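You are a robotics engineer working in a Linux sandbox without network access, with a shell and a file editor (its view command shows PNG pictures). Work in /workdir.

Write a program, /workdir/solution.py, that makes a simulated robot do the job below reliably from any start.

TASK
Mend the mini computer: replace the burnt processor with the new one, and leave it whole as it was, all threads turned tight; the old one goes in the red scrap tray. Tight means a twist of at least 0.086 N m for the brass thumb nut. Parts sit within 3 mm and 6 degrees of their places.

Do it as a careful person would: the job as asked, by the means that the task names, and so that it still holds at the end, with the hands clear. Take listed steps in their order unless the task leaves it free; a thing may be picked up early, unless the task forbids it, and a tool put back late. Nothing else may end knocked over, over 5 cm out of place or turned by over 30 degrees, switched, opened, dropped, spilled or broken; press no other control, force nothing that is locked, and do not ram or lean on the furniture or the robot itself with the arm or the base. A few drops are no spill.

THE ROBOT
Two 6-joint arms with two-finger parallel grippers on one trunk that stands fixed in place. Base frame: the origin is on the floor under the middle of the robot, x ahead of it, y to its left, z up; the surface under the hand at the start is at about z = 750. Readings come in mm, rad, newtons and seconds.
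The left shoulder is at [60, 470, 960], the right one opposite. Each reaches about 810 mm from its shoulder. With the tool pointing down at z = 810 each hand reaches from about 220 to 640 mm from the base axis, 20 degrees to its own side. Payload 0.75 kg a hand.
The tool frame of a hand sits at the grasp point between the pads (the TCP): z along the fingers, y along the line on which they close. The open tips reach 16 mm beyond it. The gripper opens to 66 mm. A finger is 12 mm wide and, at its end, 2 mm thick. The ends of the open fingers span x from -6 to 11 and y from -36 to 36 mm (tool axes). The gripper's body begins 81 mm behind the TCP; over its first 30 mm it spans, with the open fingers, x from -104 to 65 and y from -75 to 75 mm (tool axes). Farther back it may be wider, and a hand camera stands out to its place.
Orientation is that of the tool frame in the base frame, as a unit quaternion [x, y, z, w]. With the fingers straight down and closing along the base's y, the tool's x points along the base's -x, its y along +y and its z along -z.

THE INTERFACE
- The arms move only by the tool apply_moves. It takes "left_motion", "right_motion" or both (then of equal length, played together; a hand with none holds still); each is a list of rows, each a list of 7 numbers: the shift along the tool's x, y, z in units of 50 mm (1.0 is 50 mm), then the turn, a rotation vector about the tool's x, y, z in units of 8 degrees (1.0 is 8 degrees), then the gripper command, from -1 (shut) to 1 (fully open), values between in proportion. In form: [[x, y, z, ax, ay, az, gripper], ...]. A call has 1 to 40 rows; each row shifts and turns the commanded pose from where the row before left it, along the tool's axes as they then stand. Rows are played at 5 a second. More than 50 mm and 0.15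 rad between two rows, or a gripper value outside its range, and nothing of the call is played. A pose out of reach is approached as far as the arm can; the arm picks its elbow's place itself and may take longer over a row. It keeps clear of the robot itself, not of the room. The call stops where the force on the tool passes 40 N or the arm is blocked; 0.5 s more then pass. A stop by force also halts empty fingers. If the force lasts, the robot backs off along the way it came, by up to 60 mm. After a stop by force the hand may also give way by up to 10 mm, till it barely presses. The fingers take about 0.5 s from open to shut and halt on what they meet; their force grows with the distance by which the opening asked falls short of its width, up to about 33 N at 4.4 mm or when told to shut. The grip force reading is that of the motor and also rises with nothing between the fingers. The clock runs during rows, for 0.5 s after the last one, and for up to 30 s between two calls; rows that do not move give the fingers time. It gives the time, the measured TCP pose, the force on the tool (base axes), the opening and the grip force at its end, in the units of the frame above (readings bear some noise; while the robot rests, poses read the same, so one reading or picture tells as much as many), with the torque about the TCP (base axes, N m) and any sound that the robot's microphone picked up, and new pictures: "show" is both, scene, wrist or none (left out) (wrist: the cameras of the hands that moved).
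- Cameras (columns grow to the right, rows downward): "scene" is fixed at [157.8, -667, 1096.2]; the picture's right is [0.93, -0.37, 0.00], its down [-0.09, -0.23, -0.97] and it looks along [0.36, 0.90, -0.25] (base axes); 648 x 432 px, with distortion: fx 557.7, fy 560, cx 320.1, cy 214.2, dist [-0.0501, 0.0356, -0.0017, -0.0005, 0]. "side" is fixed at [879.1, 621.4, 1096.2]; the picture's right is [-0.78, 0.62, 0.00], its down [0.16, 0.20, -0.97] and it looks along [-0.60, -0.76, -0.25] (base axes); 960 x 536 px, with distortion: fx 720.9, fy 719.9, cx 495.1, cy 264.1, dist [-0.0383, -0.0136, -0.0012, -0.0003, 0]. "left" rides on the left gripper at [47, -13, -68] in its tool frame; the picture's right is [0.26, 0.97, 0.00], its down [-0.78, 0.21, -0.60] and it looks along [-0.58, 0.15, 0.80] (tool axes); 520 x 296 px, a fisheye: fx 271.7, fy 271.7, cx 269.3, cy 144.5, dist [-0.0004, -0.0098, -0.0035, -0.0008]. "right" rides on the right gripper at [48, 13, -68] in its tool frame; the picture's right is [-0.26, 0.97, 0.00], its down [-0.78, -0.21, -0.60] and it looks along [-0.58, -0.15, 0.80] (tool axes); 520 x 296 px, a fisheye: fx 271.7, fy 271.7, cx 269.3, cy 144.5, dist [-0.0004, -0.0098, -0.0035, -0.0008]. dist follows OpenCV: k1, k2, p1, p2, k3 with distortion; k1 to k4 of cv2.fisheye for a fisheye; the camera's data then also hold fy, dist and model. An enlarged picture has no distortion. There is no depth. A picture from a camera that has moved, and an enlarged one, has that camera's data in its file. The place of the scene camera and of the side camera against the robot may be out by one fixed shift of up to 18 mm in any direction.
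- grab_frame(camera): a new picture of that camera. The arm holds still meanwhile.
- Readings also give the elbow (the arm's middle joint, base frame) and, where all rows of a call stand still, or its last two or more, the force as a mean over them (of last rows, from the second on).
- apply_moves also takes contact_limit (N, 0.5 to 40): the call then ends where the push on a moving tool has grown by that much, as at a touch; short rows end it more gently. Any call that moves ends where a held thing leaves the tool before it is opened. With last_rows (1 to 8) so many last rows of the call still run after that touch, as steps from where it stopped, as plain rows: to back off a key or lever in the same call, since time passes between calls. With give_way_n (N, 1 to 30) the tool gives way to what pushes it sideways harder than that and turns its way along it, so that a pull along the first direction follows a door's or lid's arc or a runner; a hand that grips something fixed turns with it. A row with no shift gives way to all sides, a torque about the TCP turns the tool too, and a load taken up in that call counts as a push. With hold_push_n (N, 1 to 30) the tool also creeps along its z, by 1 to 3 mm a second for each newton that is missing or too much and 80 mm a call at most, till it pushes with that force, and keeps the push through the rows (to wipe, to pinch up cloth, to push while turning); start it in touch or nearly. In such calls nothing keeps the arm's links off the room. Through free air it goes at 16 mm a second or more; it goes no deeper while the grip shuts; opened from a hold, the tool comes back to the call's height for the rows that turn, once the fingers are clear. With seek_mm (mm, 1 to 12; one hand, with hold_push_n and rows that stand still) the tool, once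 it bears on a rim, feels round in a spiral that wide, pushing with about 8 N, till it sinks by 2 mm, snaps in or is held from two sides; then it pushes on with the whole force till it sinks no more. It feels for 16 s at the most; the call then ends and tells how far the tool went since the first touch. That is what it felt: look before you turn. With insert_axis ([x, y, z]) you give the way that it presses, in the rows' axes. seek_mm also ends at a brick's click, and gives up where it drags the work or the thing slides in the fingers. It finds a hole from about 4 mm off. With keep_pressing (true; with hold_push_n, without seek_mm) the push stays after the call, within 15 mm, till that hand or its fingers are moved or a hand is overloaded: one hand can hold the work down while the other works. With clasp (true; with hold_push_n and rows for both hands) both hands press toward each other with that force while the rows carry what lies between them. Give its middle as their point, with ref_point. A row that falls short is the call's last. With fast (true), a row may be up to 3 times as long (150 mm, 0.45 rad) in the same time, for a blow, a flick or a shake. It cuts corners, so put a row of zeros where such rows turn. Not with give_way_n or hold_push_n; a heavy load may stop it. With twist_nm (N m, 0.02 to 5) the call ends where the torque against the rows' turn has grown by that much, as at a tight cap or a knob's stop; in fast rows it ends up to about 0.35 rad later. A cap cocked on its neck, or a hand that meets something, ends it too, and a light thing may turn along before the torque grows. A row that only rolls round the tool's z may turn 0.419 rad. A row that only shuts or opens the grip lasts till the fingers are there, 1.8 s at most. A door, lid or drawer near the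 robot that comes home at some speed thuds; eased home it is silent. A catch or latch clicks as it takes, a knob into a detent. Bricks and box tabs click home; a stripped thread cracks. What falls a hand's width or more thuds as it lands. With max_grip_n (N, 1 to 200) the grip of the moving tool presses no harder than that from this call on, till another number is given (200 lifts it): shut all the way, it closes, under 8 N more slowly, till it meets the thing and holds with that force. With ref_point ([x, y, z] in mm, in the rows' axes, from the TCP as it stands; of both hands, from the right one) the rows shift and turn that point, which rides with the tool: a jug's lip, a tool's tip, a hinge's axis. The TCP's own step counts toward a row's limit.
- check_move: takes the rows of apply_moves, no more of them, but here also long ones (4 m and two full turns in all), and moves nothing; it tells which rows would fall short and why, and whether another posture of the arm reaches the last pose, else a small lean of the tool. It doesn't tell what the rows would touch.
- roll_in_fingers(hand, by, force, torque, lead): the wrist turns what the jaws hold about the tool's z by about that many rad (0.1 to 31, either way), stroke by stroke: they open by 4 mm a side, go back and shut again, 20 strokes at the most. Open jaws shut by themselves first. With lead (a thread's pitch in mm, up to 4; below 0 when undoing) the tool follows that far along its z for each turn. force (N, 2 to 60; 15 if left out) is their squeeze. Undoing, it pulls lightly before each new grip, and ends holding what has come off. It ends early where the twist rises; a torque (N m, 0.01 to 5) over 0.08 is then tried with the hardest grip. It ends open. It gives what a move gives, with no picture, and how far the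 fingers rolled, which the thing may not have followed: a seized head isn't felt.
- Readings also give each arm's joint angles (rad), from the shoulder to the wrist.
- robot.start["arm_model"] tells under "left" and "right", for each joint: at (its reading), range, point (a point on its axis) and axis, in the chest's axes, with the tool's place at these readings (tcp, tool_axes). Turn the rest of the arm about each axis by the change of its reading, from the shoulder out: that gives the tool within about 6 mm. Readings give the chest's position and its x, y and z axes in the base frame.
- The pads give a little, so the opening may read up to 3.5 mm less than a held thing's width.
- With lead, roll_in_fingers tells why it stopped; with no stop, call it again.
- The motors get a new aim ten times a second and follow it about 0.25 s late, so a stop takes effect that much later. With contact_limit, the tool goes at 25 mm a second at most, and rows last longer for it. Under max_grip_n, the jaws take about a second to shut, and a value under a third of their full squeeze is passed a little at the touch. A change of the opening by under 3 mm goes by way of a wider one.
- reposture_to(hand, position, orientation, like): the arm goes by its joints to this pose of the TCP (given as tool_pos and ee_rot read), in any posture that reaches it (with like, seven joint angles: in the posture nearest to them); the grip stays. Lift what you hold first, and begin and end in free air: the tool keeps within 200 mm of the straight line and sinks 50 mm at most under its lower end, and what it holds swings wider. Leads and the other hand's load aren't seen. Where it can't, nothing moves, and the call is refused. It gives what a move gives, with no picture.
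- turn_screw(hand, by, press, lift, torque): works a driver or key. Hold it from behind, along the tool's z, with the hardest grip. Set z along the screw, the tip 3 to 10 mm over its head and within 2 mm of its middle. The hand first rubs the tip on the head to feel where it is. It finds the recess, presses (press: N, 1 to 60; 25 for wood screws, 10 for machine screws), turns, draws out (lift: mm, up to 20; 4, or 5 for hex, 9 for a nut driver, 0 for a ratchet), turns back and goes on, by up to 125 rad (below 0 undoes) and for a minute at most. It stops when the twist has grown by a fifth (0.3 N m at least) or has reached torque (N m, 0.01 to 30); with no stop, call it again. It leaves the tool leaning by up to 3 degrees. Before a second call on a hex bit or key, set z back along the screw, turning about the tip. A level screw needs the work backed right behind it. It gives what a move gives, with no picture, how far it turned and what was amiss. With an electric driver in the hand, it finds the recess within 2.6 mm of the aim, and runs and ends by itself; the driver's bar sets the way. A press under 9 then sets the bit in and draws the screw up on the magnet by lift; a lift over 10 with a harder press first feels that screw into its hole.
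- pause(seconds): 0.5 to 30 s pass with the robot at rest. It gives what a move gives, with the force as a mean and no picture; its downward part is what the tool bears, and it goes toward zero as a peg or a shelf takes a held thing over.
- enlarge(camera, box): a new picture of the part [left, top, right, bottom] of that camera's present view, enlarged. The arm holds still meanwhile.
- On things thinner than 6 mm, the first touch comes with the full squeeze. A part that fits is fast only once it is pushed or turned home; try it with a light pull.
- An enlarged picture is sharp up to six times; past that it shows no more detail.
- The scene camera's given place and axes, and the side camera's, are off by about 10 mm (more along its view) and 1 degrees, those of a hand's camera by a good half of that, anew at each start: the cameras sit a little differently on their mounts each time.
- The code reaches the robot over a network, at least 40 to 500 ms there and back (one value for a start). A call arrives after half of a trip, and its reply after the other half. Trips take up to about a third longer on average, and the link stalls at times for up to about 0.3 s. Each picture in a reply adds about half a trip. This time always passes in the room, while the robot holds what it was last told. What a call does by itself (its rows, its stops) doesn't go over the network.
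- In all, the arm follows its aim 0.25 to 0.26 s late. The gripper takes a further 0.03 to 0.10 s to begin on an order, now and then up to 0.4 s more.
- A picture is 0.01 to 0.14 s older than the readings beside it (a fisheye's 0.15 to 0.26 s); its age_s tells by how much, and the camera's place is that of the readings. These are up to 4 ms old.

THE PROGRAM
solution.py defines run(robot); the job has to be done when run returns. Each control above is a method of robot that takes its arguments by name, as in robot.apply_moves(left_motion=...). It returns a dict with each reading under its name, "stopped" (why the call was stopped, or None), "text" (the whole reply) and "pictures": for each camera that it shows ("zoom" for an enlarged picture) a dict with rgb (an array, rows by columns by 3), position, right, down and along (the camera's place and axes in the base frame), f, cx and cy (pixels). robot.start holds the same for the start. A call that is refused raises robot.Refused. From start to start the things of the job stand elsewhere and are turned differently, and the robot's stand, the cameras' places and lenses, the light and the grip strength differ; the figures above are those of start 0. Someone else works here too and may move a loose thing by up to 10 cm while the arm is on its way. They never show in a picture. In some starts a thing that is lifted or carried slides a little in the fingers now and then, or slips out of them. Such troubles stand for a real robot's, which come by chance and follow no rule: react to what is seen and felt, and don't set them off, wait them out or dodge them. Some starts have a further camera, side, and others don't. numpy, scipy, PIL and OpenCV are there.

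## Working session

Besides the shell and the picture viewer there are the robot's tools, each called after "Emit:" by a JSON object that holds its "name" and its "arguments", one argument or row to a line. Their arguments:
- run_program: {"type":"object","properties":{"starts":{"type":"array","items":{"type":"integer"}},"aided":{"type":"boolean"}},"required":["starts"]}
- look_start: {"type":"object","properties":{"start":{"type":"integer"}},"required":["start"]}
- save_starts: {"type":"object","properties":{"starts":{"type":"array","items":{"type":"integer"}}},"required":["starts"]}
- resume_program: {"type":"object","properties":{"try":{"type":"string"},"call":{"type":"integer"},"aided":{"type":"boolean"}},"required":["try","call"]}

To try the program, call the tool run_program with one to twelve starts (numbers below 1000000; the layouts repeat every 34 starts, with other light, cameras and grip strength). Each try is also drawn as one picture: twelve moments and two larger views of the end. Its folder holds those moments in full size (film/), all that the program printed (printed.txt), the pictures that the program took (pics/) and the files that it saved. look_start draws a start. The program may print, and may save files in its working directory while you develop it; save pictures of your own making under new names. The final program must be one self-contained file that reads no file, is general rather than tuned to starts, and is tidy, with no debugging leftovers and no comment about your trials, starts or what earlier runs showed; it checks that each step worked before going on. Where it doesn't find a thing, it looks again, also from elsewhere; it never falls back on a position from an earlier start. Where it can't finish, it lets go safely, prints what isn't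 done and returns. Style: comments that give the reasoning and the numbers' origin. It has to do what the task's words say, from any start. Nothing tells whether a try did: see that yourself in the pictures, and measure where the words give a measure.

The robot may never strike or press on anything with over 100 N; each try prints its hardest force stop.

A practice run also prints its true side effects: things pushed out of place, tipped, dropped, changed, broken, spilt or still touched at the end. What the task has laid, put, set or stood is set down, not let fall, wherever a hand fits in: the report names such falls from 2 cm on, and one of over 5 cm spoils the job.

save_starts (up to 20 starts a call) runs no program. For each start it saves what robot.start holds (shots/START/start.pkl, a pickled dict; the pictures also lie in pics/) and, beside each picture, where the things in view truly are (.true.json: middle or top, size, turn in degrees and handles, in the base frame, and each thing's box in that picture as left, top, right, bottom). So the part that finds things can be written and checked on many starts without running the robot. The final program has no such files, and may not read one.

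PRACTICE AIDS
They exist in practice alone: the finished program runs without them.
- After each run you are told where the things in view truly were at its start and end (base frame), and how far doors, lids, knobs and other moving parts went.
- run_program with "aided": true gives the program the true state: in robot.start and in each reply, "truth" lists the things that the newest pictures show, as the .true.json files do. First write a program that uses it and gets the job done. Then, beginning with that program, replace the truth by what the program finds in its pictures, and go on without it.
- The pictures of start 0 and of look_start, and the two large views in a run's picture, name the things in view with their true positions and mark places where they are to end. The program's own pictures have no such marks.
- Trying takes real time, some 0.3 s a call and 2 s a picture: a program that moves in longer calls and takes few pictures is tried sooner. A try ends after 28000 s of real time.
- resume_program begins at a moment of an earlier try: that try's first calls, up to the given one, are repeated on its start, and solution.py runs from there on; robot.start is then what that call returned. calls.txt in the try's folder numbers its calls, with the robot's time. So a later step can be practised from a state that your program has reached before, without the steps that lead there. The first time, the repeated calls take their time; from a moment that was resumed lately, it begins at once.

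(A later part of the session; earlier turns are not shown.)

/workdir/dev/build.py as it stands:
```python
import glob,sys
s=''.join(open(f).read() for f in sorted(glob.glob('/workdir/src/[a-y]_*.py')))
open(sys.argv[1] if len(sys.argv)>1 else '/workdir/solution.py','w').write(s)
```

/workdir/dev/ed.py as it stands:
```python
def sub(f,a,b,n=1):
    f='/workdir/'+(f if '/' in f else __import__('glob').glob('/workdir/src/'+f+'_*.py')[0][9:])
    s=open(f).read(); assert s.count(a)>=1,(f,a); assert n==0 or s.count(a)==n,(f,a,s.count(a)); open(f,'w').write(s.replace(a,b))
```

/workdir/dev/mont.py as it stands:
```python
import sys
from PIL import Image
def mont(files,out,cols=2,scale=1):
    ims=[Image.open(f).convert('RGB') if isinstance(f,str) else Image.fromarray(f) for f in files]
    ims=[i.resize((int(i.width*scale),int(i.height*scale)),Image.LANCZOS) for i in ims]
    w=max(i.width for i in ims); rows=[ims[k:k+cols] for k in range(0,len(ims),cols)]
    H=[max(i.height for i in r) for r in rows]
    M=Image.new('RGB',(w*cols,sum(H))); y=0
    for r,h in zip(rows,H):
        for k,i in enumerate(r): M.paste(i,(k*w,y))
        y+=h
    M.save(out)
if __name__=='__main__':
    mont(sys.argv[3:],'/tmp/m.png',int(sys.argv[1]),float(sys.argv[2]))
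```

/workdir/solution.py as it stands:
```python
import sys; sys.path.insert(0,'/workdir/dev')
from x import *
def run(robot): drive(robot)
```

Emit:
{"name": "run_program", "arguments": {
  "starts": [1,8,19,13,31,40,45,22],
  "aided": true
}}

```text
start 1: the program ran to its end; ended at 1208 s after 643 calls; force stops 0; side effects: none; picture: runs/029_start1/film.png
truly, at the start (base frame, mm): opened mini computer middle [419.0, -42.0, 787.0], turned -133.0 degrees; new processor middle [385.0, 161.0, 764.0], turned -116.0 degrees; finned heat sink middle [419.0, -42.0, 786.0], turned -133.0 degrees; blue clamp bar middle [419.0, -42.0, 800.0], turned -133.0 degrees; brass thumb nut middle [450.0, -8.0, 809.0], turned -133.0 degrees; fan bracket middle [419.0, -42.0, 814.0], turned -133.0 degrees; red scrap tray top [465.0, -260.0, 754.0], turned -90.0 degrees; chip rest middle [385.0, 161.0, 756.0], turned -116.0 degrees; red scrap tray middle [465.0, -260.0, 761.0], turned -90.0 degrees; kitchen scale tare button middle [634.0, -290.0, 769.0], slid to -0.0 (shut 0.0, open 2.0); microfibre cloth middle [663.0, 38.0, 753.0]
truly, at the end (base frame, mm): opened mini computer middle [418.0, -23.0, 787.0], turned -127.0 degrees; new processor middle [418.0, -22.0, 773.0], turned -127.0 degrees; finned heat sink middle [418.0, -23.0, 786.0], turned -126.0 degrees; blue clamp bar middle [418.0, -23.0, 800.0], turned -127.0 degrees; brass thumb nut middle [445.0, 14.0, 809.0], turned 179.0 degrees; fan bracket middle [418.0, -23.0, 814.0], turned -127.0 degrees; burnt processor middle [466.0, -259.0, 756.0], turned 117.0 degrees; red scrap tray top [466.0, -259.0, 754.0], turned -90.0 degrees; red scrap tray middle [466.0, -259.0, 761.0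], turned -90.0 degrees; chip rest middle [387.0, 162.0, 756.0], turned -115.0 degrees; kitchen scale tare button middle [634.0, -290.0, 769.0], slid to -0.0 (shut 0.0, open 2.0); laptop bottom cover middle [660.0, 343.0, 752.0], turned -95.0 degrees
truly, parts that move: kitchen scale tare button slides from 0 (shut) to 2 (open) mm: -0 at the start, -0 to -0 on the way, -0 at the end
done
sim 1207.8 pics 178 real 1756 cpu 96 MB 434

start 8: the program ran to its end; ended at 972 s after 685 calls; force stops 0; side effects: none; picture: runs/029_start8/film.png
truly, at the start (base frame, mm): opened mini computer middle [459.0, -49.0, 787.0], turned -64.0 degrees; new processor middle [451.0, 173.0, 764.0], turned -83.0 degrees; finned heat sink middle [459.0, -49.0, 786.0], turned -64.0 degrees; blue clamp bar middle [459.0, -49.0, 800.0], turned -64.0 degrees; brass thumb nut middle [479.0, -91.0, 809.0], turned -64.0 degrees; fan bracket middle [459.0, -49.0, 814.0], turned -64.0 degrees; red scrap tray top [515.0, -260.0, 754.0], turned -90.0 degrees; red scrap tray middle [515.0, -260.0, 761.0], turned -90.0 degrees; kitchen scale tare button middle [684.0, -290.0, 769.0], slid to -0.0 (shut 0.0, open 2.0); chip rest middle [451.0, 173.0, 756.0], turned -83.0 degrees; kitchen scale middle [770.0, -235.0, 759.0], turned -90.0 degrees
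truly, at the end (base frame, mm): opened mini computer middle [473.0, -33.0, 787.0], turned -61.0 degrees; new processor middle [473.0, -33.0, 773.0], turned -61.0 degrees; finned heat sink middle [473.0, -33.0, 786.0], turned -61.0 degrees; blue clamp bar middle [474.0, -33.0, 800.0], turned -61.0 degrees; brass thumb nut middle [495.0, -74.0, 808.0], turned 65.0 degrees; fan bracket middle [473.0, -33.0, 814.0], turned -61.0 degrees; burnt processor middle [518.0, -257.0, 756.0], turned -67.0 degrees; red scrap tray top [514.0, -256.0, 754.0], turned -90.0 degrees; red scrap tray middle [514.0, -256.0, 761.0], turned -90.0 degrees; chip rest middle [453.0, 174.0, 756.0], turned -83.0 degrees; kitchen scale tare button middle [684.0, -290.0, 769.0], slid to -0.0 (shut 0.0, open 2.0)
truly, parts that move: kitchen scale tare button slides from 0 (shut) to 2 (open) mm: -0 at the start, -0 to -0 on the way, -0 at the end; tools drawer slides from 0 (shut) to 380 (open) mm: 0 at the start, 0 to 0 on the way, 0 at the end; cables drawer slides from 0 (shut) to 380 (open) mm: 0 at the start, 0 to 0 on the way, 0 at the end; drives drawer slides from 0 (shut) to 380 (open) mm: 0 at the start, 0 to 0 on the way, 0 at the end
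Setback: the left arm was stopped: stopped in row 6 (left hand): the held thing left the tool; the commanded pose is now the measured one.
done
sim 972.2 pics 179 real 1592 cpu 110 MB 428

start 19: the program ran to its end; ended at 1085 s after 728 calls; force stops 0; side effects: none; picture: runs/029_start19/film.png
truly, at the start (base frame, mm): opened mini computer middle [505.0, -80.0, 787.0], turned -58.0 degrees; new processor middle [492.0, 168.0, 764.0], turned -55.0 degrees; finned heat sink middle [505.0, -80.0, 786.0], turned -58.0 degrees; blue clamp bar middle [505.0, -80.0, 800.0], turned -58.0 degrees; brass thumb nut middle [480.0, -41.0, 809.0], turned -58.0 degrees; brass thumb nut middle [530.0, -119.0, 809.0], turned -58.0 degrees; fan bracket middle [505.0, -80.0, 814.0], turned -58.0 degrees; red scrap tray top [515.0, -260.0, 754.0], turned -90.0 degrees; chip rest middle [492.0, 168.0, 756.0], turned -55.0 degrees; red scrap tray middle [515.0, -260.0, 761.0], turned -90.0 degrees; kitchen scale tare button middle [684.0, -290.0, 769.0], slid to -0.0 (shut 0.0, open 2.0); microfibre cloth middle [713.0, 38.0, 753.0]
truly, at the end (base frame, mm): opened mini computer middle [516.0, -67.0, 787.0], turned -50.0 degrees; new processor middle [516.0, -66.0, 773.0], turned -50.0 degrees; finned heat sink middle [516.0, -67.0, 786.0], turned -50.0 degrees; blue clamp bar middle [517.0, -67.0, 800.0], turned -50.0 degrees; brass thumb nut middle [487.0, -31.0, 809.0], turned 144.0 degrees; brass thumb nut middle [546.0, -102.0, 808.0], turned 171.0 degrees; fan bracket middle [516.0, -67.0, 814.0], turned -50.0 degrees; burnt processor middle [513.0, -255.0, 756.0], turned -65.0 degrees; red scrap tray top [514.0, -257.0, 754.0], turned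 -90.0 degrees; red scrap tray middle [514.0, -257.0, 761.0], turned -90.0 degrees; chip rest middle [490.0, 170.0, 756.0], turned -55.0 degrees; kitchen scale tare button middle [684.0, -290.0, 769.0], slid to -0.0 (shut 0.0, open 2.0)
truly, parts that move: kitchen scale tare button slides from 0 (shut) to 2 (open) mm: -0 at the start, -0 to -0 on the way, -0 at the end; tools drawer slides from 0 (shut) to 380 (open) mm: 0 at the start, 0 to 0 on the way, 0 at the end; drives drawer slides from 0 (shut) to 380 (open) mm: 0 at the start, 0 to 0 on the way, 0 at the end
Setback: the left arm was stopped: stopped in row 21 (left hand): the held thing left the tool; the commanded pose is now the measured one.
Setback: the left arm was stopped: stopped in row 16 (left hand): the held thing left the tool; the commanded pose is now the measured one.
Setback: the left arm was stopped: stopped in row 3 (left hand): the held thing left the tool; the commanded pose is now the measured one.
Setback: the left arm was stopped: stopped in row 3 (left hand): the held thing left the tool; the commanded pose is now the measured one.
Setback: the left arm was stopped: stopped in row 3 (left hand): the held thing left the tool; the commanded pose is now the measured one.
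done
sim 1085.0 pics 192 real 1696 cpu 126 MB 445

start 13: the program ran to its end; ended at 860 s after 561 calls; force stops 0; side effects: none; picture: runs/029_start13/film.png
truly, at the start (base frame, mm): opened mini computer middle [374.0, 102.0, 787.0], turned -87.0 degrees; new processor middle [400.0, 277.0, 764.0], turned -118.0 degrees; finned heat sink middle [374.0, 102.0, 786.0], turned -87.0 degrees; blue clamp bar middle [374.0, 102.0, 800.0], turned -87.0 degrees; fan bracket middle [374.0, 102.0, 814.0], turned -87.0 degrees; red scrap tray top [378.0, -58.0, 754.0], turned -179.0 degrees; red scrap tray middle [378.0, -58.0, 761.0], turned -179.0 degrees; chip rest middle [400.0, 277.0, 756.0], turned -118.0 degrees; kitchen scale tare button middle [584.0, -190.0, 769.0], slid to -0.0 (shut 0.0, open 2.0); microfibre cloth middle [613.0, 138.0, 753.0]; kitchen scale middle [670.0, -135.0, 759.0], turned -90.0 degrees
truly, at the end (base frame, mm): opened mini computer middle [362.0, 109.0, 787.0], turned -91.0 degrees; new processor middle [362.0, 109.0, 773.0], turned -91.0 degrees; finned heat sink middle [362.0, 108.0, 786.0], turned -91.0 degrees; blue clamp bar middle [363.0, 109.0, 800.0], turned -91.0 degrees; fan bracket middle [362.0, 109.0, 814.0], turned -91.0 degrees; burnt processor middle [377.0, -53.0, 756.0], turned -128.0 degrees; red scrap tray top [376.0, -54.0, 754.0], turned -179.0 degrees; chip rest middle [400.0, 277.0, 756.0], turned -118.0 degrees; laptop bottom cover middle [610.0, 443.0, 752.0], turned -95.0 degrees; kitchen scale tare button middle [584.0, -190.0, 769.0], slid to -0.0 (shut 0.0, open 2.0)
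truly, parts that move: kitchen scale tare button slides from 0 (shut) to 2 (open) mm: -0 at the start, -0 to -0 on the way, -0 at the end; fume fan switch slides from 0 (shut) to 12 (open) mm: 0 at the start, 0 to 0 on the way, 0 at the end
done
sim 860.1 pics 147 real 1359 cpu 86 MB 433

start 31: the program ran to its end; ended at 623 s after 486 calls; force stops 0; side effects: none; picture: runs/029_start31/film.png
truly, at the start (base frame, mm): opened mini computer middle [410.0, 211.0, 787.0], turned -91.0 degrees; new processor middle [569.0, 204.0, 764.0], turned -106.0 degrees; finned heat sink middle [410.0, 211.0, 786.0], turned -91.0 degrees; blue clamp bar middle [410.0, 211.0, 800.0], turned -91.0 degrees; fan bracket middle [410.0, 211.0, 814.0], turned -91.0 degrees; red scrap tray top [433.0, 13.0, 754.0], turned 40.0 degrees; red scrap tray middle [433.0, 13.0, 761.0], turned 40.0 degrees; chip rest middle [569.0, 204.0, 756.0], turned -106.0 degrees
truly, at the end (base frame, mm): opened mini computer middle [422.0, 211.0, 787.0], turned -89.0 degrees; new processor middle [569.0, 204.0, 764.0], turned -106.0 degrees; finned heat sink middle [422.0, 211.0, 786.0], turned -89.0 degrees; blue clamp bar middle [559.0, 310.0, 753.0], turned -18.0 degrees; brass thumb nut middle [365.0, 353.0, 756.0], turned 75.0 degrees; brass thumb nut middle [404.0, 342.0, 756.0], turned 95.0 degrees; fan bracket middle [437.0, 414.0, 757.0], turned -9.0 degrees; red scrap tray top [433.0, 13.0, 754.0], turned 40.0 degrees; chip rest middle [569.0, 204.0, 756.0], turned -106.0 degrees; laptop bottom cover middle [710.0, 493.0, 752.0], turned -95.0 degrees; microfibre cloth middle [713.0, 188.0, 753.0]; bit holder cover middle [859.0, 573.0, 794.0], turned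 -90.0 degrees; steel screw dish middle [850.0, 250.0, 765.0], turned -90.0 degrees; mains adapter middle [888.0, 420.0, 765.0], turned -93.0 degrees; red scrap tray middle [433.0, 13.0, 761.0], turned 40.0 degrees
truly, parts that move: tools drawer slides from 0 (shut) to 380 (open) mm: 0 at the start, 0 to 0 on the way, 0 at the end; cables drawer slides from 0 (shut) to 380 (open) mm: 0 at the start, 0 to 0 on the way, 0 at the end; kitchen scale tare button slides from 0 (shut) to 2 (open) mm: -0 at the start, -0 to -0 on the way, -0 at the end
Setback: the left arm was stopped: stopped in row 5 (left hand): the held thing left the tool; the commanded pose is now the measured one.
Setback: the mark on the burnt processor isn't seen.
Setback: the burnt processor is nowhere to be seen.
Setback: the burnt processor is nowhere to be seen.
Setback: the burnt processor is nowhere to be seen.
Setback: the burnt processor is nowhere to be seen.
Setback: the burnt processor is nowhere to be seen.
Setback: the burnt processor is nowhere to be seen.
FAILED 7 note how the processor lies
sim 622.5 pics 194 real 943 cpu 66 MB 442

start 40: the program ran to its end; ended at 865 s after 534 calls; force stops 0; side effects: none; picture: runs/029_start40/film.png
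truly, at the start (base frame, mm): opened mini computer middle [441.0, 93.0, 787.0], turned -103.0 degrees; new processor middle [391.0, 302.0, 764.0], turned -92.0 degrees; finned heat sink middle [441.0, 93.0, 786.0], turned -103.0 degrees; blue clamp bar middle [441.0, 93.0, 800.0], turned -103.0 degrees; brass thumb nut middle [451.0, 137.0, 809.0], turned -103.0 degrees; fan bracket middle [441.0, 93.0, 814.0], turned -103.0 degrees; red scrap tray top [465.0, -110.0, 754.0], turned -90.0 degrees; red scrap tray middle [465.0, -110.0, 761.0], turned -90.0 degrees; chip rest middle [391.0, 302.0, 756.0], turned -92.0 degrees; kitchen scale tare button middle [634.0, -140.0, 769.0], slid to -0.0 (shut 0.0, open 2.0)
truly, at the end (base frame, mm): opened mini computer middle [424.0, 103.0, 787.0], turned -105.0 degrees; new processor middle [425.0, 103.0, 773.0], turned -105.0 degrees; finned heat sink middle [424.0, 103.0, 786.0], turned -105.0 degrees; blue clamp bar middle [425.0, 102.0, 800.0], turned -105.0 degrees; brass thumb nut middle [436.0, 147.0, 809.0], turned -94.0 degrees; fan bracket middle [424.0, 103.0, 814.0], turned -105.0 degrees; burnt processor middle [464.0, -107.0, 756.0], turned -138.0 degrees; red scrap tray top [464.0, -109.0, 754.0], turned -90.0 degrees; chip rest middle [391.0, 302.0, 756.0], turned -92.0 degrees; laptop bottom cover middle [660.0, 493.0, 752.0], turned -95.0 degrees; red scrap tray middle [464.0, -109.0, 761.0], turned -90.0 degrees
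truly, parts that move: kitchen scale tare button slides from 0 (shut) to 2 (open) mm: -0 at the start, -0 to -0 on the way, -0 at the end; fume fan switch slides from 0 (shut) to 12 (open) mm: 0 at the start, 0 to 0 on the way, 0 at the end
done
sim 864.8 pics 147 real 1308 cpu 89 MB 446

start 45: the program ran to its end; ended at 1214 s after 736 calls; force stops 1, the hardest at 40 N; side effects: none; picture: runs/029_start45/film.png
truly, at the start (base frame, mm): opened mini computer middle [430.0, 44.0, 787.0], turned -79.0 degrees; new processor middle [453.0, 221.0, 764.0], turned -105.0 degrees; finned heat sink middle [430.0, 44.0, 786.0], turned -79.0 degrees; blue clamp bar middle [430.0, 44.0, 800.0], turned -79.0 degrees; fan bracket middle [430.0, 44.0, 814.0], turned -79.0 degrees; red scrap tray top [515.0, -210.0, 754.0], turned -90.0 degrees; red scrap tray middle [515.0, -210.0, 761.0], turned -90.0 degrees; chip rest middle [453.0, 221.0, 756.0], turned -105.0 degrees; kitchen scale tare button middle [684.0, -240.0, 769.0], slid to -0.0 (shut 0.0, open 2.0)
truly, at the end (base frame, mm): opened mini computer middle [438.0, 55.0, 787.0], turned -77.0 degrees; new processor middle [438.0, 56.0, 773.0], turned -77.0 degrees; finned heat sink middle [439.0, 55.0, 786.0], turned -77.0 degrees; blue clamp bar middle [439.0, 55.0, 800.0], turned -77.0 degrees; fan bracket middle [438.0, 55.0, 814.0], turned -77.0 degrees; burnt processor middle [513.0, -205.0, 756.0], turned -151.0 degrees; red scrap tray top [512.0, -205.0, 754.0], turned -90.0 degrees; chip rest middle [453.0, 221.0, 756.0], turned -105.0 degrees; red scrap tray middle [512.0, -205.0, 761.0], turned -90.0 degrees
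truly, parts that move: kitchen scale tare button slides from 0 (shut) to 2 (open) mm: -0 at the start, -0 to -0 on the way, -0 at the end; drives drawer slides from 0 (shut) to 380 (open) mm: 0 at the start, 0 to 0 on the way, 0 at the end
Setback: the left arm was stopped: stopped in row 3 (left hand): the held thing left the tool; the commanded pose is now the measured one.
done
sim 1213.8 pics 178 real 1905 cpu 107 MB 430

start 22: the program ran to its end; ended at 856 s after 603 calls; force stops 0; side effects: none; picture: runs/029_start22/film.png
truly, at the start (base frame, mm): opened mini computer middle [465.0, 97.0, 787.0], turned -65.0 degrees; new processor middle [449.0, 253.0, 764.0], turned -93.0 degrees; finned heat sink middle [465.0, 97.0, 786.0], turned -65.0 degrees; blue clamp bar middle [465.0, 97.0, 800.0], turned -65.0 degrees; brass thumb nut middle [484.0, 55.0, 809.0], turned -65.0 degrees; fan bracket middle [465.0, 97.0, 814.0], turned -65.0 degrees; red scrap tray top [515.0, -110.0, 754.0], turned -90.0 degrees; red scrap tray middle [515.0, -110.0, 761.0], turned -90.0 degrees; chip rest middle [449.0, 253.0, 756.0], turned -93.0 degrees; kitchen scale tare button middle [684.0, -140.0, 769.0], slid to -0.0 (shut 0.0, open 2.0)
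truly, at the end (base frame, mm): opened mini computer middle [446.0, 72.0, 787.0], turned -65.0 degrees; new processor middle [446.0, 72.0, 773.0], turned -65.0 degrees; finned heat sink middle [446.0, 72.0, 786.0], turned -65.0 degrees; blue clamp bar middle [446.0, 72.0, 800.0], turned -66.0 degrees; brass thumb nut middle [465.0, 30.0, 808.0], turned 120.0 degrees; fan bracket middle [446.0, 72.0, 814.0], turned -66.0 degrees; burnt processor middle [517.0, -110.0, 756.0], turned -142.0 degrees; red scrap tray top [518.0, -114.0, 754.0], turned -90.0 degrees; chip rest middle [449.0, 253.0, 756.0], turned -93.0 degrees; red scrap tray middle [518.0, -114.0, 761.0], turned -90.0 degrees
truly, parts that move: kitchen scale tare button slides from 0 (shut) to 2 (open) mm: -0 at the start, -0 to -0 on the way, -0 at the end; tools drawer slides from 0 (shut) to 380 (open) mm: 0 at the start, 0 to 0 on the way, 0 at the end; cables drawer slides from 0 (shut) to 380 (open) mm: 0 at the start, 0 to 0 on the way, 0 at the end; drives drawer slides from 0 (shut) to 380 (open) mm: 0 at the start, 0 to 0 on the way, 0 at the end
done
sim 855.8 pics 160 real 1389 cpu 94 MB 451
```

```bash
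cd /workdir; for s in 8 19 31 45; do echo "=== $s"; grep -n -B7 -A12 "left the tool" runs/029_start$s/log.txt | grep -v "^--" | cut -c1-190 | head -48; done
```

```text
=== 8
114-  58 move [378.7 -19.1 788.3]@-64 err [-3.7  4.5  3.4] [ 1.3  0.5 -0.1] F [-13.3, 21.0, 1.8]
115-  59 move [379.8 -20.3 787.3]@-64 err [-1.5  0.7  5.5] [ 0.1 -0.1  0.1] F [-13.0, 21.0, 2.6]
116-  60 move [379.8 -19.9 786. ]@-64 err [ 0.1 -0.1  4.7] [-0.1 -0.3  0.2] F [5.1, -8.5, 1.7]
117-  61 move [379.4 -19.5 785.4]@-64 err [-0.1  1.7  0. ] [ 0.  -0.   0.2] F [12.1, -18.5, 1.4]
118-  62 move [379.2 -19.7 786.3]@-64 err [-7.5  4.3 -1.3] [ 1.5  0.9 -0.2] F [-1.9, 3.8, -1.4]
119-  63 move [381.2 -20.6 787.3]@-64 err [-0.6  1.6  4.3] [ 0.1 -0.1  0.3] F [-14.5, 21.3, 2.1]
120-  64 grip 0 -> 2.8 31.1 moved [-0.4 -1.6 -0.3]
121:  ## 65 apply_moves {} ['stopped in row 6 (left hand): the held thing left the tool; the commanded pose is now the measured one']
122-  65 move [349.3 146.7 791. ]@-64 err [  24.9 -144.2    6. ] [-0.5 -0.2  0.2] F [-10.7, 15.2, 1.8] gap 0.1
123:  TROUBLE the left arm was stopped: stopped in row 6 (left hand): the held thing left the tool; the commanded pose is now the measured one
124- > 65 t88 recover
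125-  67 grip 8.1 -> 7.9 0.0 moved [-0.2 -0.4  0.6]
126-  > 67 t90 refind L computer
127-   68 move [399.1  11.4 930.3]@-51 err [-2.8  3.4 -3.9] [0.3 0.4 0.3] F [17.2, -22.6, 2.4]
128-   69 fit computer 0.55/740 BAD [10.9 -4.5 -0.3] [ 0.  -0.4 -0.5] at [459.4 -32.1 752.6]@-64 0.7s
129-   69 fit computer 0.90/712  [21.2 -4.6 -0.2] [-0.  -0.3 -0.4] at [463.9 -41.5 752.6]@-64 0.7s
130- > 69 t92 work_place
131- < work_place [421.9 102.5 752.9]@-76
132- > 69 t92 slide [421.9 102.5 752.9]@-76
133-  70 move [377.9 -15.9 814.4]@-64 err [-2.5 -5.4  7.5] [-0.3 -0.3 -0.8] F [2.7, -4.7, 3.3]
134-  71 fit computer 0.87/473  [ 1.4 -0.3  0.3] [-0.3  0.2 -0.1] at [464.2 -42.9 753. ]@-64 0.4s
135-  72 move [378.6 -17.3 797.5]@-64 err [ 0.   4.8 -4.8] [0.7 0.6 0.2] F [-10.4, 15.7, 2.3]
=== 19
101-  55 fit computer 0.85/626  [0.2 1.  0. ] [0.  0.2 0. ] at [501.5 -86.5 746.6]@-58 0.9s
102-  56 move [410.2 -66.8 783.4]@-58 err [ 0.8  1.3 -0.5] [0.3 0.3 0.3] F [-1.2, -0.3, 4.4]
103-  57 grip 0 -> 2.6 33.7 moved [-1.4 -0.7 -1.6]
104-  TRUE opened mini computer [505. -80. 787.] -> [448.  18. 787.] -75.0 0
105-  TRUE finned heat sink [505. -80. 786.] -> [448.  18. 786.] -75.0 0
106-  TRUE blue clamp bar [505. -80. 800.] -> [448.  18. 800.] -75.0 0
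107-  TRUE fan bracket [505. -80. 814.] -> [448.  18. 814.] -75.0 0
108:  ## 58 apply_moves {} ['stopped in row 21 (left hand): the held thing left the tool; the commanded pose is now the measured one']
109-  58 move [348.8 158.7 781.5]@-58 err [ 12.8 -81.    8.1] [-1.  -0.7 -0.4] F [-6.8, 7.7, 1.3] gap 0.1
110:  TROUBLE the left arm was stopped: stopped in row 21 (left hand): the held thing left the tool; the commanded pose is now the measured one
111- > 58 t89 recover
112-  60 grip 8.1 -> 8.0 0.1 moved [0.8 0.4 0.3]
113-  > 60 t90 refind L computer
114-   61 move [403.4  80.3 928.6]@-46 err [ 2.9  1.  -0.2] [ 0.2 -0.1  0.6] F [-9.1, 11.8, -2.8]
115-   62 fit computer 0.21/776 BAD [7.  2.7 3.4] [ 0.6  0.3 -7.3] at [459.9  51.3 750.4]@-65 0.8s
116-   62 fit computer 0.44/736 BAD [-17.8 -13.8   0.5] [  0.3   0.1 -16.7] at [432.8  63.6 747.5]@-75 1.4s
117-   63 move [398.4  47.5 928.6]@-12 err [-0.1  0.8 -0.9] [ 0.4  0.1 -0.1] F [-9.4, 12.6, -1.7]
118-   64 fit computer 0.23/887 BAD [-4.6  2.  -4.6] [-0.  -0.4  4.2] at [453.1  60.8 742.4]@-54 1.0s
119-   64 fit computer 0.46/887 BAD [ -2.9 -18.4  -0.7] [  0.7   1.3 -16.6] at [436.7  48.5 746.3]@-75 1.0s
120-   > 64 t97 find L computer
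121-    65 move [ 365.7   93.2 1019.9]@-46 err [-1.   0.2 -3.2] [ 0.2  0.5 -0.4] F [13.5, -16.8, 3.2]
122-    > 66 t102 hunt L View computer [453.88  55.79] 280 1.00
462-  305 grip 0 -> 36.2 33.0 moved [ 0.4 -0.7  1.1]
463-  306 move [400.5  78.7 795.4]@-89 err [-0.7  0.7 -2.3] [ 0.1  0.1 -0. ] F [2.5, -3.7, -7.5] gap 36.2
464-  307 fit burnt processor 0.77/210  [0.2 0.  0.1] [ 0.1 -0.5  0.2] hand [ -1.4   0.  -16.1] [ 0.1 -0.3  0.2] SEAT [-0.8  1.1  7.5] tilt 1.1 yaw 0.3 0.1s
465- > 307 t472 set_down L burnt processor parking
466-  > 307 t472 parking L burnt processor
467-  < parking [424.  452.  748.7]@-3
468-  TRUE burnt processor [402.  88. 781.] -> [422. 439. 752.] -6.0 0
469:  ## 308 apply_moves {} ['stopped in row 16 (left hand): the held thing left the tool; the commanded pose is now the measured one']
470-  308 move [425.5 451.9 790.8]@-3 err [-2.  -2.3 -1.1] [-0.7 -0.3  0.2] F [0.0, -0.5, 1.0] gap 0.1
471:  TROUBLE the left arm was stopped: stopped in row 16 (left hand): the held thing left the tool; the commanded pose is now the measured one
472- > 308 t477 recover burnt processor
473-  310 grip 8.1 -> 7.9 0.1 moved [ 0.4 -0.   0. ]
474-  > 310 t479 refind L computer
475-   311 move [349.3 106.7 930.2]@-49 err [-1.6  5.7 -5.1] [ 1.1 -0.   0.2] F [-5.9, 6.9, -0.2]
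476-   312 fit computer 0.87/1015  [0.3 2.3 0.5] [ 0.1 -0.  -0. ] at [400.9  79.6 749.1]@-89 0.3s
477-  > 312 t483 refind L burnt processor
478-   313 move [397.8 440.3 860.8]@-3 err [ 2.7 -1.2  4.8] [-0.6 -1.3  0.3] F [11.0, -1.1, -3.6]
479-   314 fit burnt processor 0.40/204 BAD [-3.2 -2.5 -0.3] [ 0.4  0.2 -2.7]  0.1s
480-   314 fit burnt processor 0.85/236  [  3.6 -16.3 -22.3] [ 1.2 -1.7 -4.7]  0.3s
481-< attempt True
482-=== step 9 put in the new processor call 314 t 487.4
483-> 314 t487 attempt put_in new processor
698-  471 grip 0 -> 16.6 32.5 moved [-1.  -0.5 -1.1]
699-  472 roll -2.48 0.11 {} -> -2.519 [-0.03, 0.05, 0.22] res 0.22 gap 16.6
700-  473 roll -2.30 0.11 {} -> -2.309 [-0.26, -0.19, 0.07] res 0.09 gap 16.3
701-  474 roll -2.09 0.11 {} -> -2.108 [0.16, 0.08, 0.18] res 0.17 gap 16.1
=== 31
300-  199 fit computer 0.93/562  [-0.3 -0.4  0.1] [-0.1  0.3 -0.3] at [417.9 218.5 750. ]@-89 0.7s
301-  199 fit heat sink 0.83/556  [ 0.1 -0.3  0.1] [ 0.  -0.1  0.3]  SEAT [ 0.1 -0.3  0.1] tilt 0.1 yaw 0.3 0.2s
302-  200 move [417.8 215.3 817.1]@-89 err [-0.2  0.  -0.6] [ 0.1  0.  -0. ] F [1.7, -0.5, 3.7]
303-  201 fit computer 0.93/499  [ 0.2 -0.  -0. ] [-0.1  0.3  0. ] at [417.9 218.3 750. ]@-89 0.7s
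304-  201 fit heat sink 0.81/550  [-0.  -0.   0.1] [ 0. -0.  0.]  SEAT [ 0.1 -0.3  0.2] tilt 0.0 yaw 0.3 0.2s
305-  202 move [417.8 215.1 799.8]@-89 err [0.1 0.  0.1] [ 0.1  0.1 -0.2] F [0.6, -0.9, 4.8]
306-  203 grip 0 -> 55.2 33.1 moved [ 0.6 -0.5 -0. ]
307:  ## 204 apply_moves {} ['stopped in row 5 (left hand): the held thing left the tool; the commanded pose is now the measured one']
308-  204 move [418.5 214.7 813.9]@-89 err [ 1.7 -0.   4.4] [-0.6 -0.4  0.2] F [-1.1, 0.1, -0.1] gap 0.3
309:  TROUBLE the left arm was stopped: stopped in row 5 (left hand): the held thing left the tool; the commanded pose is now the measured one
310- > 204 t320 recover heat sink
311-  206 grip 8.3 -> 7.8 0.0 moved [-0.2 -0.3  0. ]
312-  > 206 t322 refind L computer
313-   207 move [380.6 226.8 946.8]@-35 err [-2.6 -1.5  2.9] [-0.5 -0.4 -0.1] F [10.0, -7.7, -0.3]
314-   208 fit computer 0.39/514 BAD [3.8 6.3 1. ] [0.4 4.3 0.7] at [424.3 214.6 751. ]@-89 0.6s
315-   208 fit computer 0.89/516  [ 4.1 15.3  1.2] [ 0.3 -0.3  0.9] at [433.3 214.4 751.1]@-88 1.0s
316-  > 208 t325 refind L heat sink
317-   209 move [399.3 221.  909.7]@-35 err [ 0.6 -0.6 -1.1] [ 0.1  0.2 -0.4] F [0.6, -1.0, 5.1]
318-   210 fit heat sink 0.59/266  [  5.1  12.3 -11.5] [ 1.5 -0.9 -3.6]  SEAT [ 1.5 -1.2  5.9] tilt 1.7 yaw -4.1 0.2s
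319-< attempt True
320-=== step 7 note how the processor lies call 210 t 328.6
321-> 210 t329 attempt note_corner burnt processor
=== 45
726-  520 roll -2.10 0.11 {} -> -2.164 [0.23, 0.19, 0.28] res 0.28 gap 16.4
727-  521 roll -1.94 0.11 {} -> -2.002 [-0.24, -0.13, 0.2] res 0.20 gap 16.4
728-  522 roll -1.78 0.11 {} -> -1.827 [-0.16, -0.1, 0.07] res 0.07 gap 15.9
729-  523 roll -1.61 0.11 {} -> -1.663 [-0.05, -0.07, 0.16] res 0.16 gap 15.8
730-  524 roll -1.44 0.11 {} -> -1.473 [-0.16, -0.12, -0.01] res -0.01 gap 14.1
731-  525 roll -1.25 0.11 {} -> -1.306 [0.37, 0.24, 0.11] res 0.11 gap 12.7
732-  526 roll -1.09 0.11 {} -> -1.119 [0.12, 0.0, -0.02] res -0.02 gap 9.6
733:  ## 527 apply_moves {} ['stopped in row 3 (left hand): the held thing left the tool; the commanded pose is now the measured one']
734-  527 roll -0.90 0.11 {} -> -0.941 [0.19, -0.02, -0.03] res -0.03 gap 0.0
735:  TROUBLE the left arm was stopped: stopped in row 3 (left hand): the held thing left the tool; the commanded pose is now the measured one
736- > 527 t860 recover nut1
737-  529 grip 8.0 -> 7.8 0.0 moved [ 0.2 -0.3 -0. ]
738-  > 529 t863 refind L computer
739-   530 move [353.   99.  938.9]@-50 err [-1.4 -3.4 10.1] [-1.6 -0.3  0.2] F [11.5, -14.1, 0.8]
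740-   531 fit computer 0.86/766  [2.  2.8 0.6] [-0.1  0.   0.9] at [393.2  78.4 749.8]@-103 0.5s
741-  > 531 t866 refind L nut1
742-   532 move [369.1  38.6 889.8]@-54 err [ 0.5  1.  -2.4] [ 0.5  0.3 -0.1] F [-8.2, 12.6, 0.6]
743-   533 fit computer 0.91/373  [ 0.6 -0.6  0. ] [-0.2 -0.2 -0.1] at [392.4  77.9 749.8]@-103 0.3s
744-   533 fit nut1 0.85/82  [ 0.2  0.6 -0.8] [0.9 0.6 0. ]  SEAT [ 0.6 -0.1 -0.5] tilt 1.1 yaw 0.0 0.0s
745- 534 move [382.7  32.6 852.1]@-58 err [-0.2  1.3 -1.5] [0.2 0.5 0.3] F [1.7, -2.6, 3.5]
746- 535 fit computer 0.87/408  [-1.2  0.1 -0.7] [-0.3 -0.   0. ] at [392.8  79.  749.1]@-103 0.3s
747- 535 fit nut1 0.85/124  [-0.  -0.1 -0.2] [ 1.1  0.2 -0. ]  SEAT [ 0.5 -0.1 -0.7] tilt 1.1 yaw 0.0 0.0s
```

```bash
cd /workdir; for s in 1 8 19 13 40 45 22; do echo "=== $s"; awk '/> [0-9]+ t[0-9]+ tighten/{p=1; printf "\n--- "} /=== step/{p=0} p&&/ roll /{ if ($0~/twist_nm/) printf "\n  FAST[%s res %s] ", $7, $(NF-2); else if ($4=="0.11") printf "%s ", $(NF-2) } p&&/fit nut/{for(i=1;i<=NF;i++) if($i=="tilt") printf "(z%s)", $(i-1)}' runs/029_start$s/log.txt; echo; done | cut -c1-260
```

```text
=== 1

--- (z4.3])
  FAST[2.700 res -0.01] (z3.6])
  FAST[2.695 res 0.07] (z3.4])
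  FAST[2.693 res 0.04] (z])
  FAST[2.691 res 0.04] (z2.4])
  FAST[2.695 res 0.03] (z1.7])
  FAST[2.695 res 0.03] (z])
  FAST[2.693 res 0.01] (z0.8])
  FAST[2.674 res -0.02] 0.20 (z0.4])0.24 0.24 0.04 0.32 (z-0.4])
--- (z3.8])
  FAST[2.691 res 0.07] (z3.5])
  FAST[2.693 res 0.07] (z2.4])
  FAST[2.695 res 0.05] (z1.7])
  FAST[2.693 res 0.08] (z1.2])
  FAST[2.690 res 0.10] (z0.7])
  FAST[2.683 res 0.16] (z0.3])
  FAST[0.419 res -0.07] 0.24 0.25 0.29 (z0.5])
=== 8

--- (z4.6])
  FAST[2.691 res 0.08] (z4.8])
  FAST[2.691 res 0.01] (z4.2])
  FAST[2.686 res 0.06] (z3.7])
  FAST[2.690 res 0.08] (z])
  FAST[2.686 res 0.06] (z2.5])
  FAST[2.688 res 0.06] (z1.7])
  FAST[2.691 res 0.05] (z1.3])
  FAST[2.677 res 0.17] (z0.7])
  FAST[-2.175 res -0.23] 0.23 0.29 0.25 (z])
--- (z4.8])
  FAST[2.660 res 0.02] (z4.1])
  FAST[2.655 res 0.05] (z3.5])
  FAST[2.656 res 0.05] (z3.1])
  FAST[2.658 res 0.11] (z2.5])
  FAST[2.660 res 0.02] (z2.1])
  FAST[2.646 res 0.13] (z])
  FAST[-1.812 res -0.02] 0.19 0.18 0.24 0.20 0.23 0.18 0.19 0.24 (z1.4])
=== 19

--- (z4.4])
  FAST[2.700 res 0.01] (z4.7])
  FAST[2.695 res 0.00] (z4.2])
  FAST[2.688 res 0.06] (z3.7])
  FAST[2.690 res 0.03] (z3.1])
  FAST[2.690 res 0.01] (z2.7])
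  FAST[2.691 res 0.03] (z1.8])
  FAST[2.690 res 0.01] (z1.4])
  FAST[2.686 res 0.10] (z0.8])
  FAST[2.667 res -0.04] 0.18 (z0.5])0.22 0.09 0.17 -0.00 0.25 0.02 -0.00 (z-1.1])(z-0.8])(z-0.7])
--- (z0.1])
  FAST[-2.571 res -0.13] 0.06 -0.01 0.22 -0.02 (z])(z-0.8])(z-0.7])
--- (z0.4])
  FAST[-2.532 res -0.18] 0.06 0.09 -0.01 (z])(z-1.1])(z-0.8])
--- (z])
  FAST[-2.508 res -0.03] 0.20 0.11 0.08 0.26 0.20 0.14 0.16 0.36 0.27 (z-0.9])
--- (z4.8])
  FAST[2.676 res 0.06] (z])
  FAST[2.676 res 0.03] (z3.9])
  FAST[2.681 res 0.10] (z3.3])
  FAST[2.676 res 0.10] (z3.1])
  FAST[2.676 res 0.08] (z2.4])
  FAST[2.660 res 0.21] (z1.6])
  FAST[0.204 res -0.09] 0.26 0.22 0.25 (z1.2])
=== 13

--- (z3.9])
  FAST[2.700 res 0.02] (z3.1])
  FAST[2.698 res 0.04] (z2.8])
  FAST[2.704 res -0.01] (z2.2])
  FAST[2.698 res 0.08] (z1.7])
  FAST[2.698 res 0.01] (z1.2])
  FAST[2.698 res -0.01] (z0.1])
  FAST[2.698 res 0.00] (z-0.1])
  FAST[2.644 res -0.14] 0.26 (z-0.7])0.31 0.18 0.05 0.30 (z-0.4])
--- (z4.9])
  FAST[2.684 res 0.04] (z4.5])
  FAST[2.683 res 0.05] (z3.9])
  FAST[2.684 res 0.03] (z3.4])
  FAST[2.688 res -0.01] (z2.8])
  FAST[2.683 res 0.05] (z2.2])
  FAST[2.674 res 0.16] (z1.7])
  FAST[-1.642 res -0.10] 0.22 0.23 0.23 (z0.1])
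=== 40

--- (z4.4])
  FAST[2.691 res 0.09] (z3.7])
  FAST[2.697 res 0.03] (z3.2])
  FAST[2.690 res 0.08] (z2.5])
  FAST[2.690 res 0.08] (z2.1])
  FAST[2.693 res 0.02] (z1.2])
  FAST[2.697 res 0.05] (z0.9])
  FAST[2.691 res 0.07] (z0.6])
  FAST[2.674 res 0.20] (z-0.1])
  FAST[-2.559 res -0.15] 0.22 0.23 0.29 0.12 0.22 0.16 0.11 0.16 0.29 (z-0.8])
--- (z4.6])
  FAST[2.677 res 0.02] (z4.4])
  FAST[2.679 res 0.05] (z3.8])
  FAST[2.686 res -0.03] (z3.2])
  FAST[2.686 res -0.03] (z2.6])
  FAST[2.679 res 0.04] (z1.9])
  FAST[2.656 res 0.08] 0.21 (z1.7])0.09 0.18 0.13 0.17 0.17 0.24 0.22 0.18 0.28 (z0.3])
=== 45

--- (z4.3])
  FAST[2.695 res -0.02] (z3.7])
  FAST[2.691 res 0.06] (z3.5])
  FAST[2.690 res 0.07] (z2.6])
  FAST[2.690 res 0.05] (z2.3])
  FAST[2.691 res 0.06] (z1.5])
  FAST[2.688 res 0.05] (z])
  FAST[2.691 res 0.08] (z0.4])
  FAST[2.686 res 0.09] (z0.3])
  FAST[-2.478 res -0.18] 0.16 0.28 0.20 0.07 0.16 -0.01 0.11 -0.02 -0.03 (z-0.5])(z-0.7])(z-0.4])
--- (z])
  FAST[-2.566 res -0.18] 0.22 0.26 0.17 0.13 0.09 0.34 (z-0.7])
--- (z4.4])
  FAST[2.670 res 0.04] (z3.9])
  FAST[2.670 res -0.00] (z3.4])
  FAST[2.665 res 0.09] (z2.8])
  FAST[2.663 res 0.07] (z2.2])
  FAST[2.665 res 0.10] (z1.8])
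  FAST[2.653 res 0.16] (z])
  FAST[-0.168 res -0.06] 0.19 0.22 0.23 0.23 0.28 (z0.3])
=== 22

--- (z4.4])
  FAST[2.700 res -0.01] (z4.3])
  FAST[2.700 res 0.05] (z3.7])
  FAST[2.695 res 0.03] (z])
  FAST[2.693 res 0.03] (z2.5])
  FAST[2.691 res 0.12] (z1.9])
  FAST[2.698 res 0.08] (z1.2])
  FAST[2.693 res 0.10] (z0.8])
  FAST[2.690 res 0.09] (z0.1])
  FAST[-2.517 res -0.14] 0.21 0.20 0.27 0.28 0.24 (z-0.7])
--- (z4.8])
  FAST[2.672 res 0.08] (z4.3])
  FAST[2.677 res 0.05] (z3.8])
  FAST[2.672 res 0.07] (z3.4])
  FAST[2.674 res -0.00] (z2.7])
  FAST[2.679 res 0.03] (z1.7])
  FAST[2.670 res 0.12] (z1.3])
  FAST[-1.070 res -0.12] 0.26 0.12 0.11 0.28 0.19 0.29 (z])
```

```bash
cd /workdir; sed -n 318,345p runs/029_start31/log.txt | cut -c1-180; python dev/mont.py 3 0.6 runs/029_start31/{201,208,210}_v.jpg; ls runs/029_start31/*.jpg | tail -5
```

```text
   210 fit heat sink 0.59/266  [  5.1  12.3 -11.5] [ 1.5 -0.9 -3.6]  SEAT [ 1.5 -1.2  5.9] tilt 1.7 yaw -4.1 0.2s
< attempt True
=== step 7 note how the processor lies call 210 t 328.6
> 210 t329 attempt note_corner burnt processor
 211 move [432.8 207.  862.2]@-34 err [-0.6  0.4  0.5] [0.2 0.  0.1] F [-10.3, 7.5, -1.0]
 212 fit computer 0.94/613  [-0.1  0.2 -0.7] [ 0.  0. -0.] at [433.5 214.4 750.4]@-89 0.7s
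 212 fit burnt processor 0.00/0 BAD [0. 0. 0.] [0. 0. 0.]  SEAT [0. 0. 0.] tilt 0.0 yaw 0.0 0.0s
 212 fit burnt processor 0.00/0 BAD [0. 0. 0.] [0. 0. 0.]  SEAT [0. 0. 0.] tilt 0.0 yaw 0.0 0.0s
 213 move [434.7 206.2 872.6]@0 err [-0.9 -0.2 -3.9] [-0.2  0.3 -0.1] F [14.1, -9.3, -2.0]
 214 fit computer 0.91/576  [-0.1  0.2 -0.5] [-0.  -0.2  0.1] at [433.7 214.5 749.9]@-88 0.8s
 214 fit burnt processor 0.00/0 BAD [0. 0. 0.] [0. 0. 0.]  SEAT [0. 0. 0.] tilt 0.0 yaw 0.0 0.0s
 214 fit burnt processor 0.00/0 BAD [0. 0. 0.] [0. 0. 0.]  SEAT [0. 0. 0.] tilt 0.0 yaw 0.0 0.0s
 215 move [426.4 210.4 872.1]@-69 err [ 0.7 -0.6  0.8] [ 0.2 -0.3  0.1] F [11.8, -10.2, -4.1]
 216 fit computer 0.94/710  [-0.3 -0.7  0.7] [-0.   0.3 -0.3] at [432.9 214.8 750.6]@-89 0.7s
 216 fit burnt processor 0.00/0 BAD [0. 0. 0.] [0. 0. 0.]  SEAT [0. 0. 0.] tilt 0.0 yaw 0.0 0.0s
 216 fit burnt processor 0.00/0 BAD [0. 0. 0.] [0. 0. 0.]  SEAT [0. 0. 0.] tilt 0.0 yaw 0.0 0.0s
 > 216 t337 recover burnt processor
  > 217 t339 refind L computer
   218 move [395.4 222.8 947.4]@-34 err [-1.5 -0.6  1. ] [-0.1  0.   0.4] F [10.8, -8.7, 0.8]
   219 fit computer 0.93/1094  [ 0.4 -0.3 -0.6] [-0.1 -0.1  0.2] at [432.6 214.4 750. ]@-89 0.5s
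  > 219 t341 refind L burnt processor
   220 move [415.2 216.6 869.7]@-34 err [ 0.9  0.4 -0.4] [ 0.2  0.1 -0.3] F [0.5, -0.7, 4.4]
   221 fit computer 0.94/687  [-0.   1.   0.5] [-0.1 -0.  -0.1] at [433.6 214.5 750.5]@-89 0.6s
   221 fit burnt processor 0.00/0 BAD [0. 0. 0.] [0. 0. 0.]  SEAT [0. 0. 0.] tilt 0.0 yaw 0.0 0.0s
   221 fit burnt processor 0.00/0 BAD [0. 0. 0.] [0. 0. 0.]  SEAT [0. 0. 0.] tilt 0.0 yaw 0.0 0.0s
   222 move [418.  206.3 870.2]@0 err [-0.9  0.2 -0.9] [-0.1  0.   0.2] F [-7.8, 6.4, 0.9]
   223 fit computer 0.92/594  [0.6 0.5 0.2] [ 0.1 -0.3  0. ] at [434.1 213.9 750.7]@-89 0.8s
   223 fit burnt processor 0.00/0 BAD [0. 0. 0.] [0. 0. 0.]  SEAT [0. 0. 0.] tilt 0.0 yaw 0.0 0.0s
runs/029_start31/478_v.jpg
runs/029_start31/480_v.jpg
runs/029_start31/482_v.jpg
runs/029_start31/484_v.jpg
runs/029_start31/486_v.jpg
```

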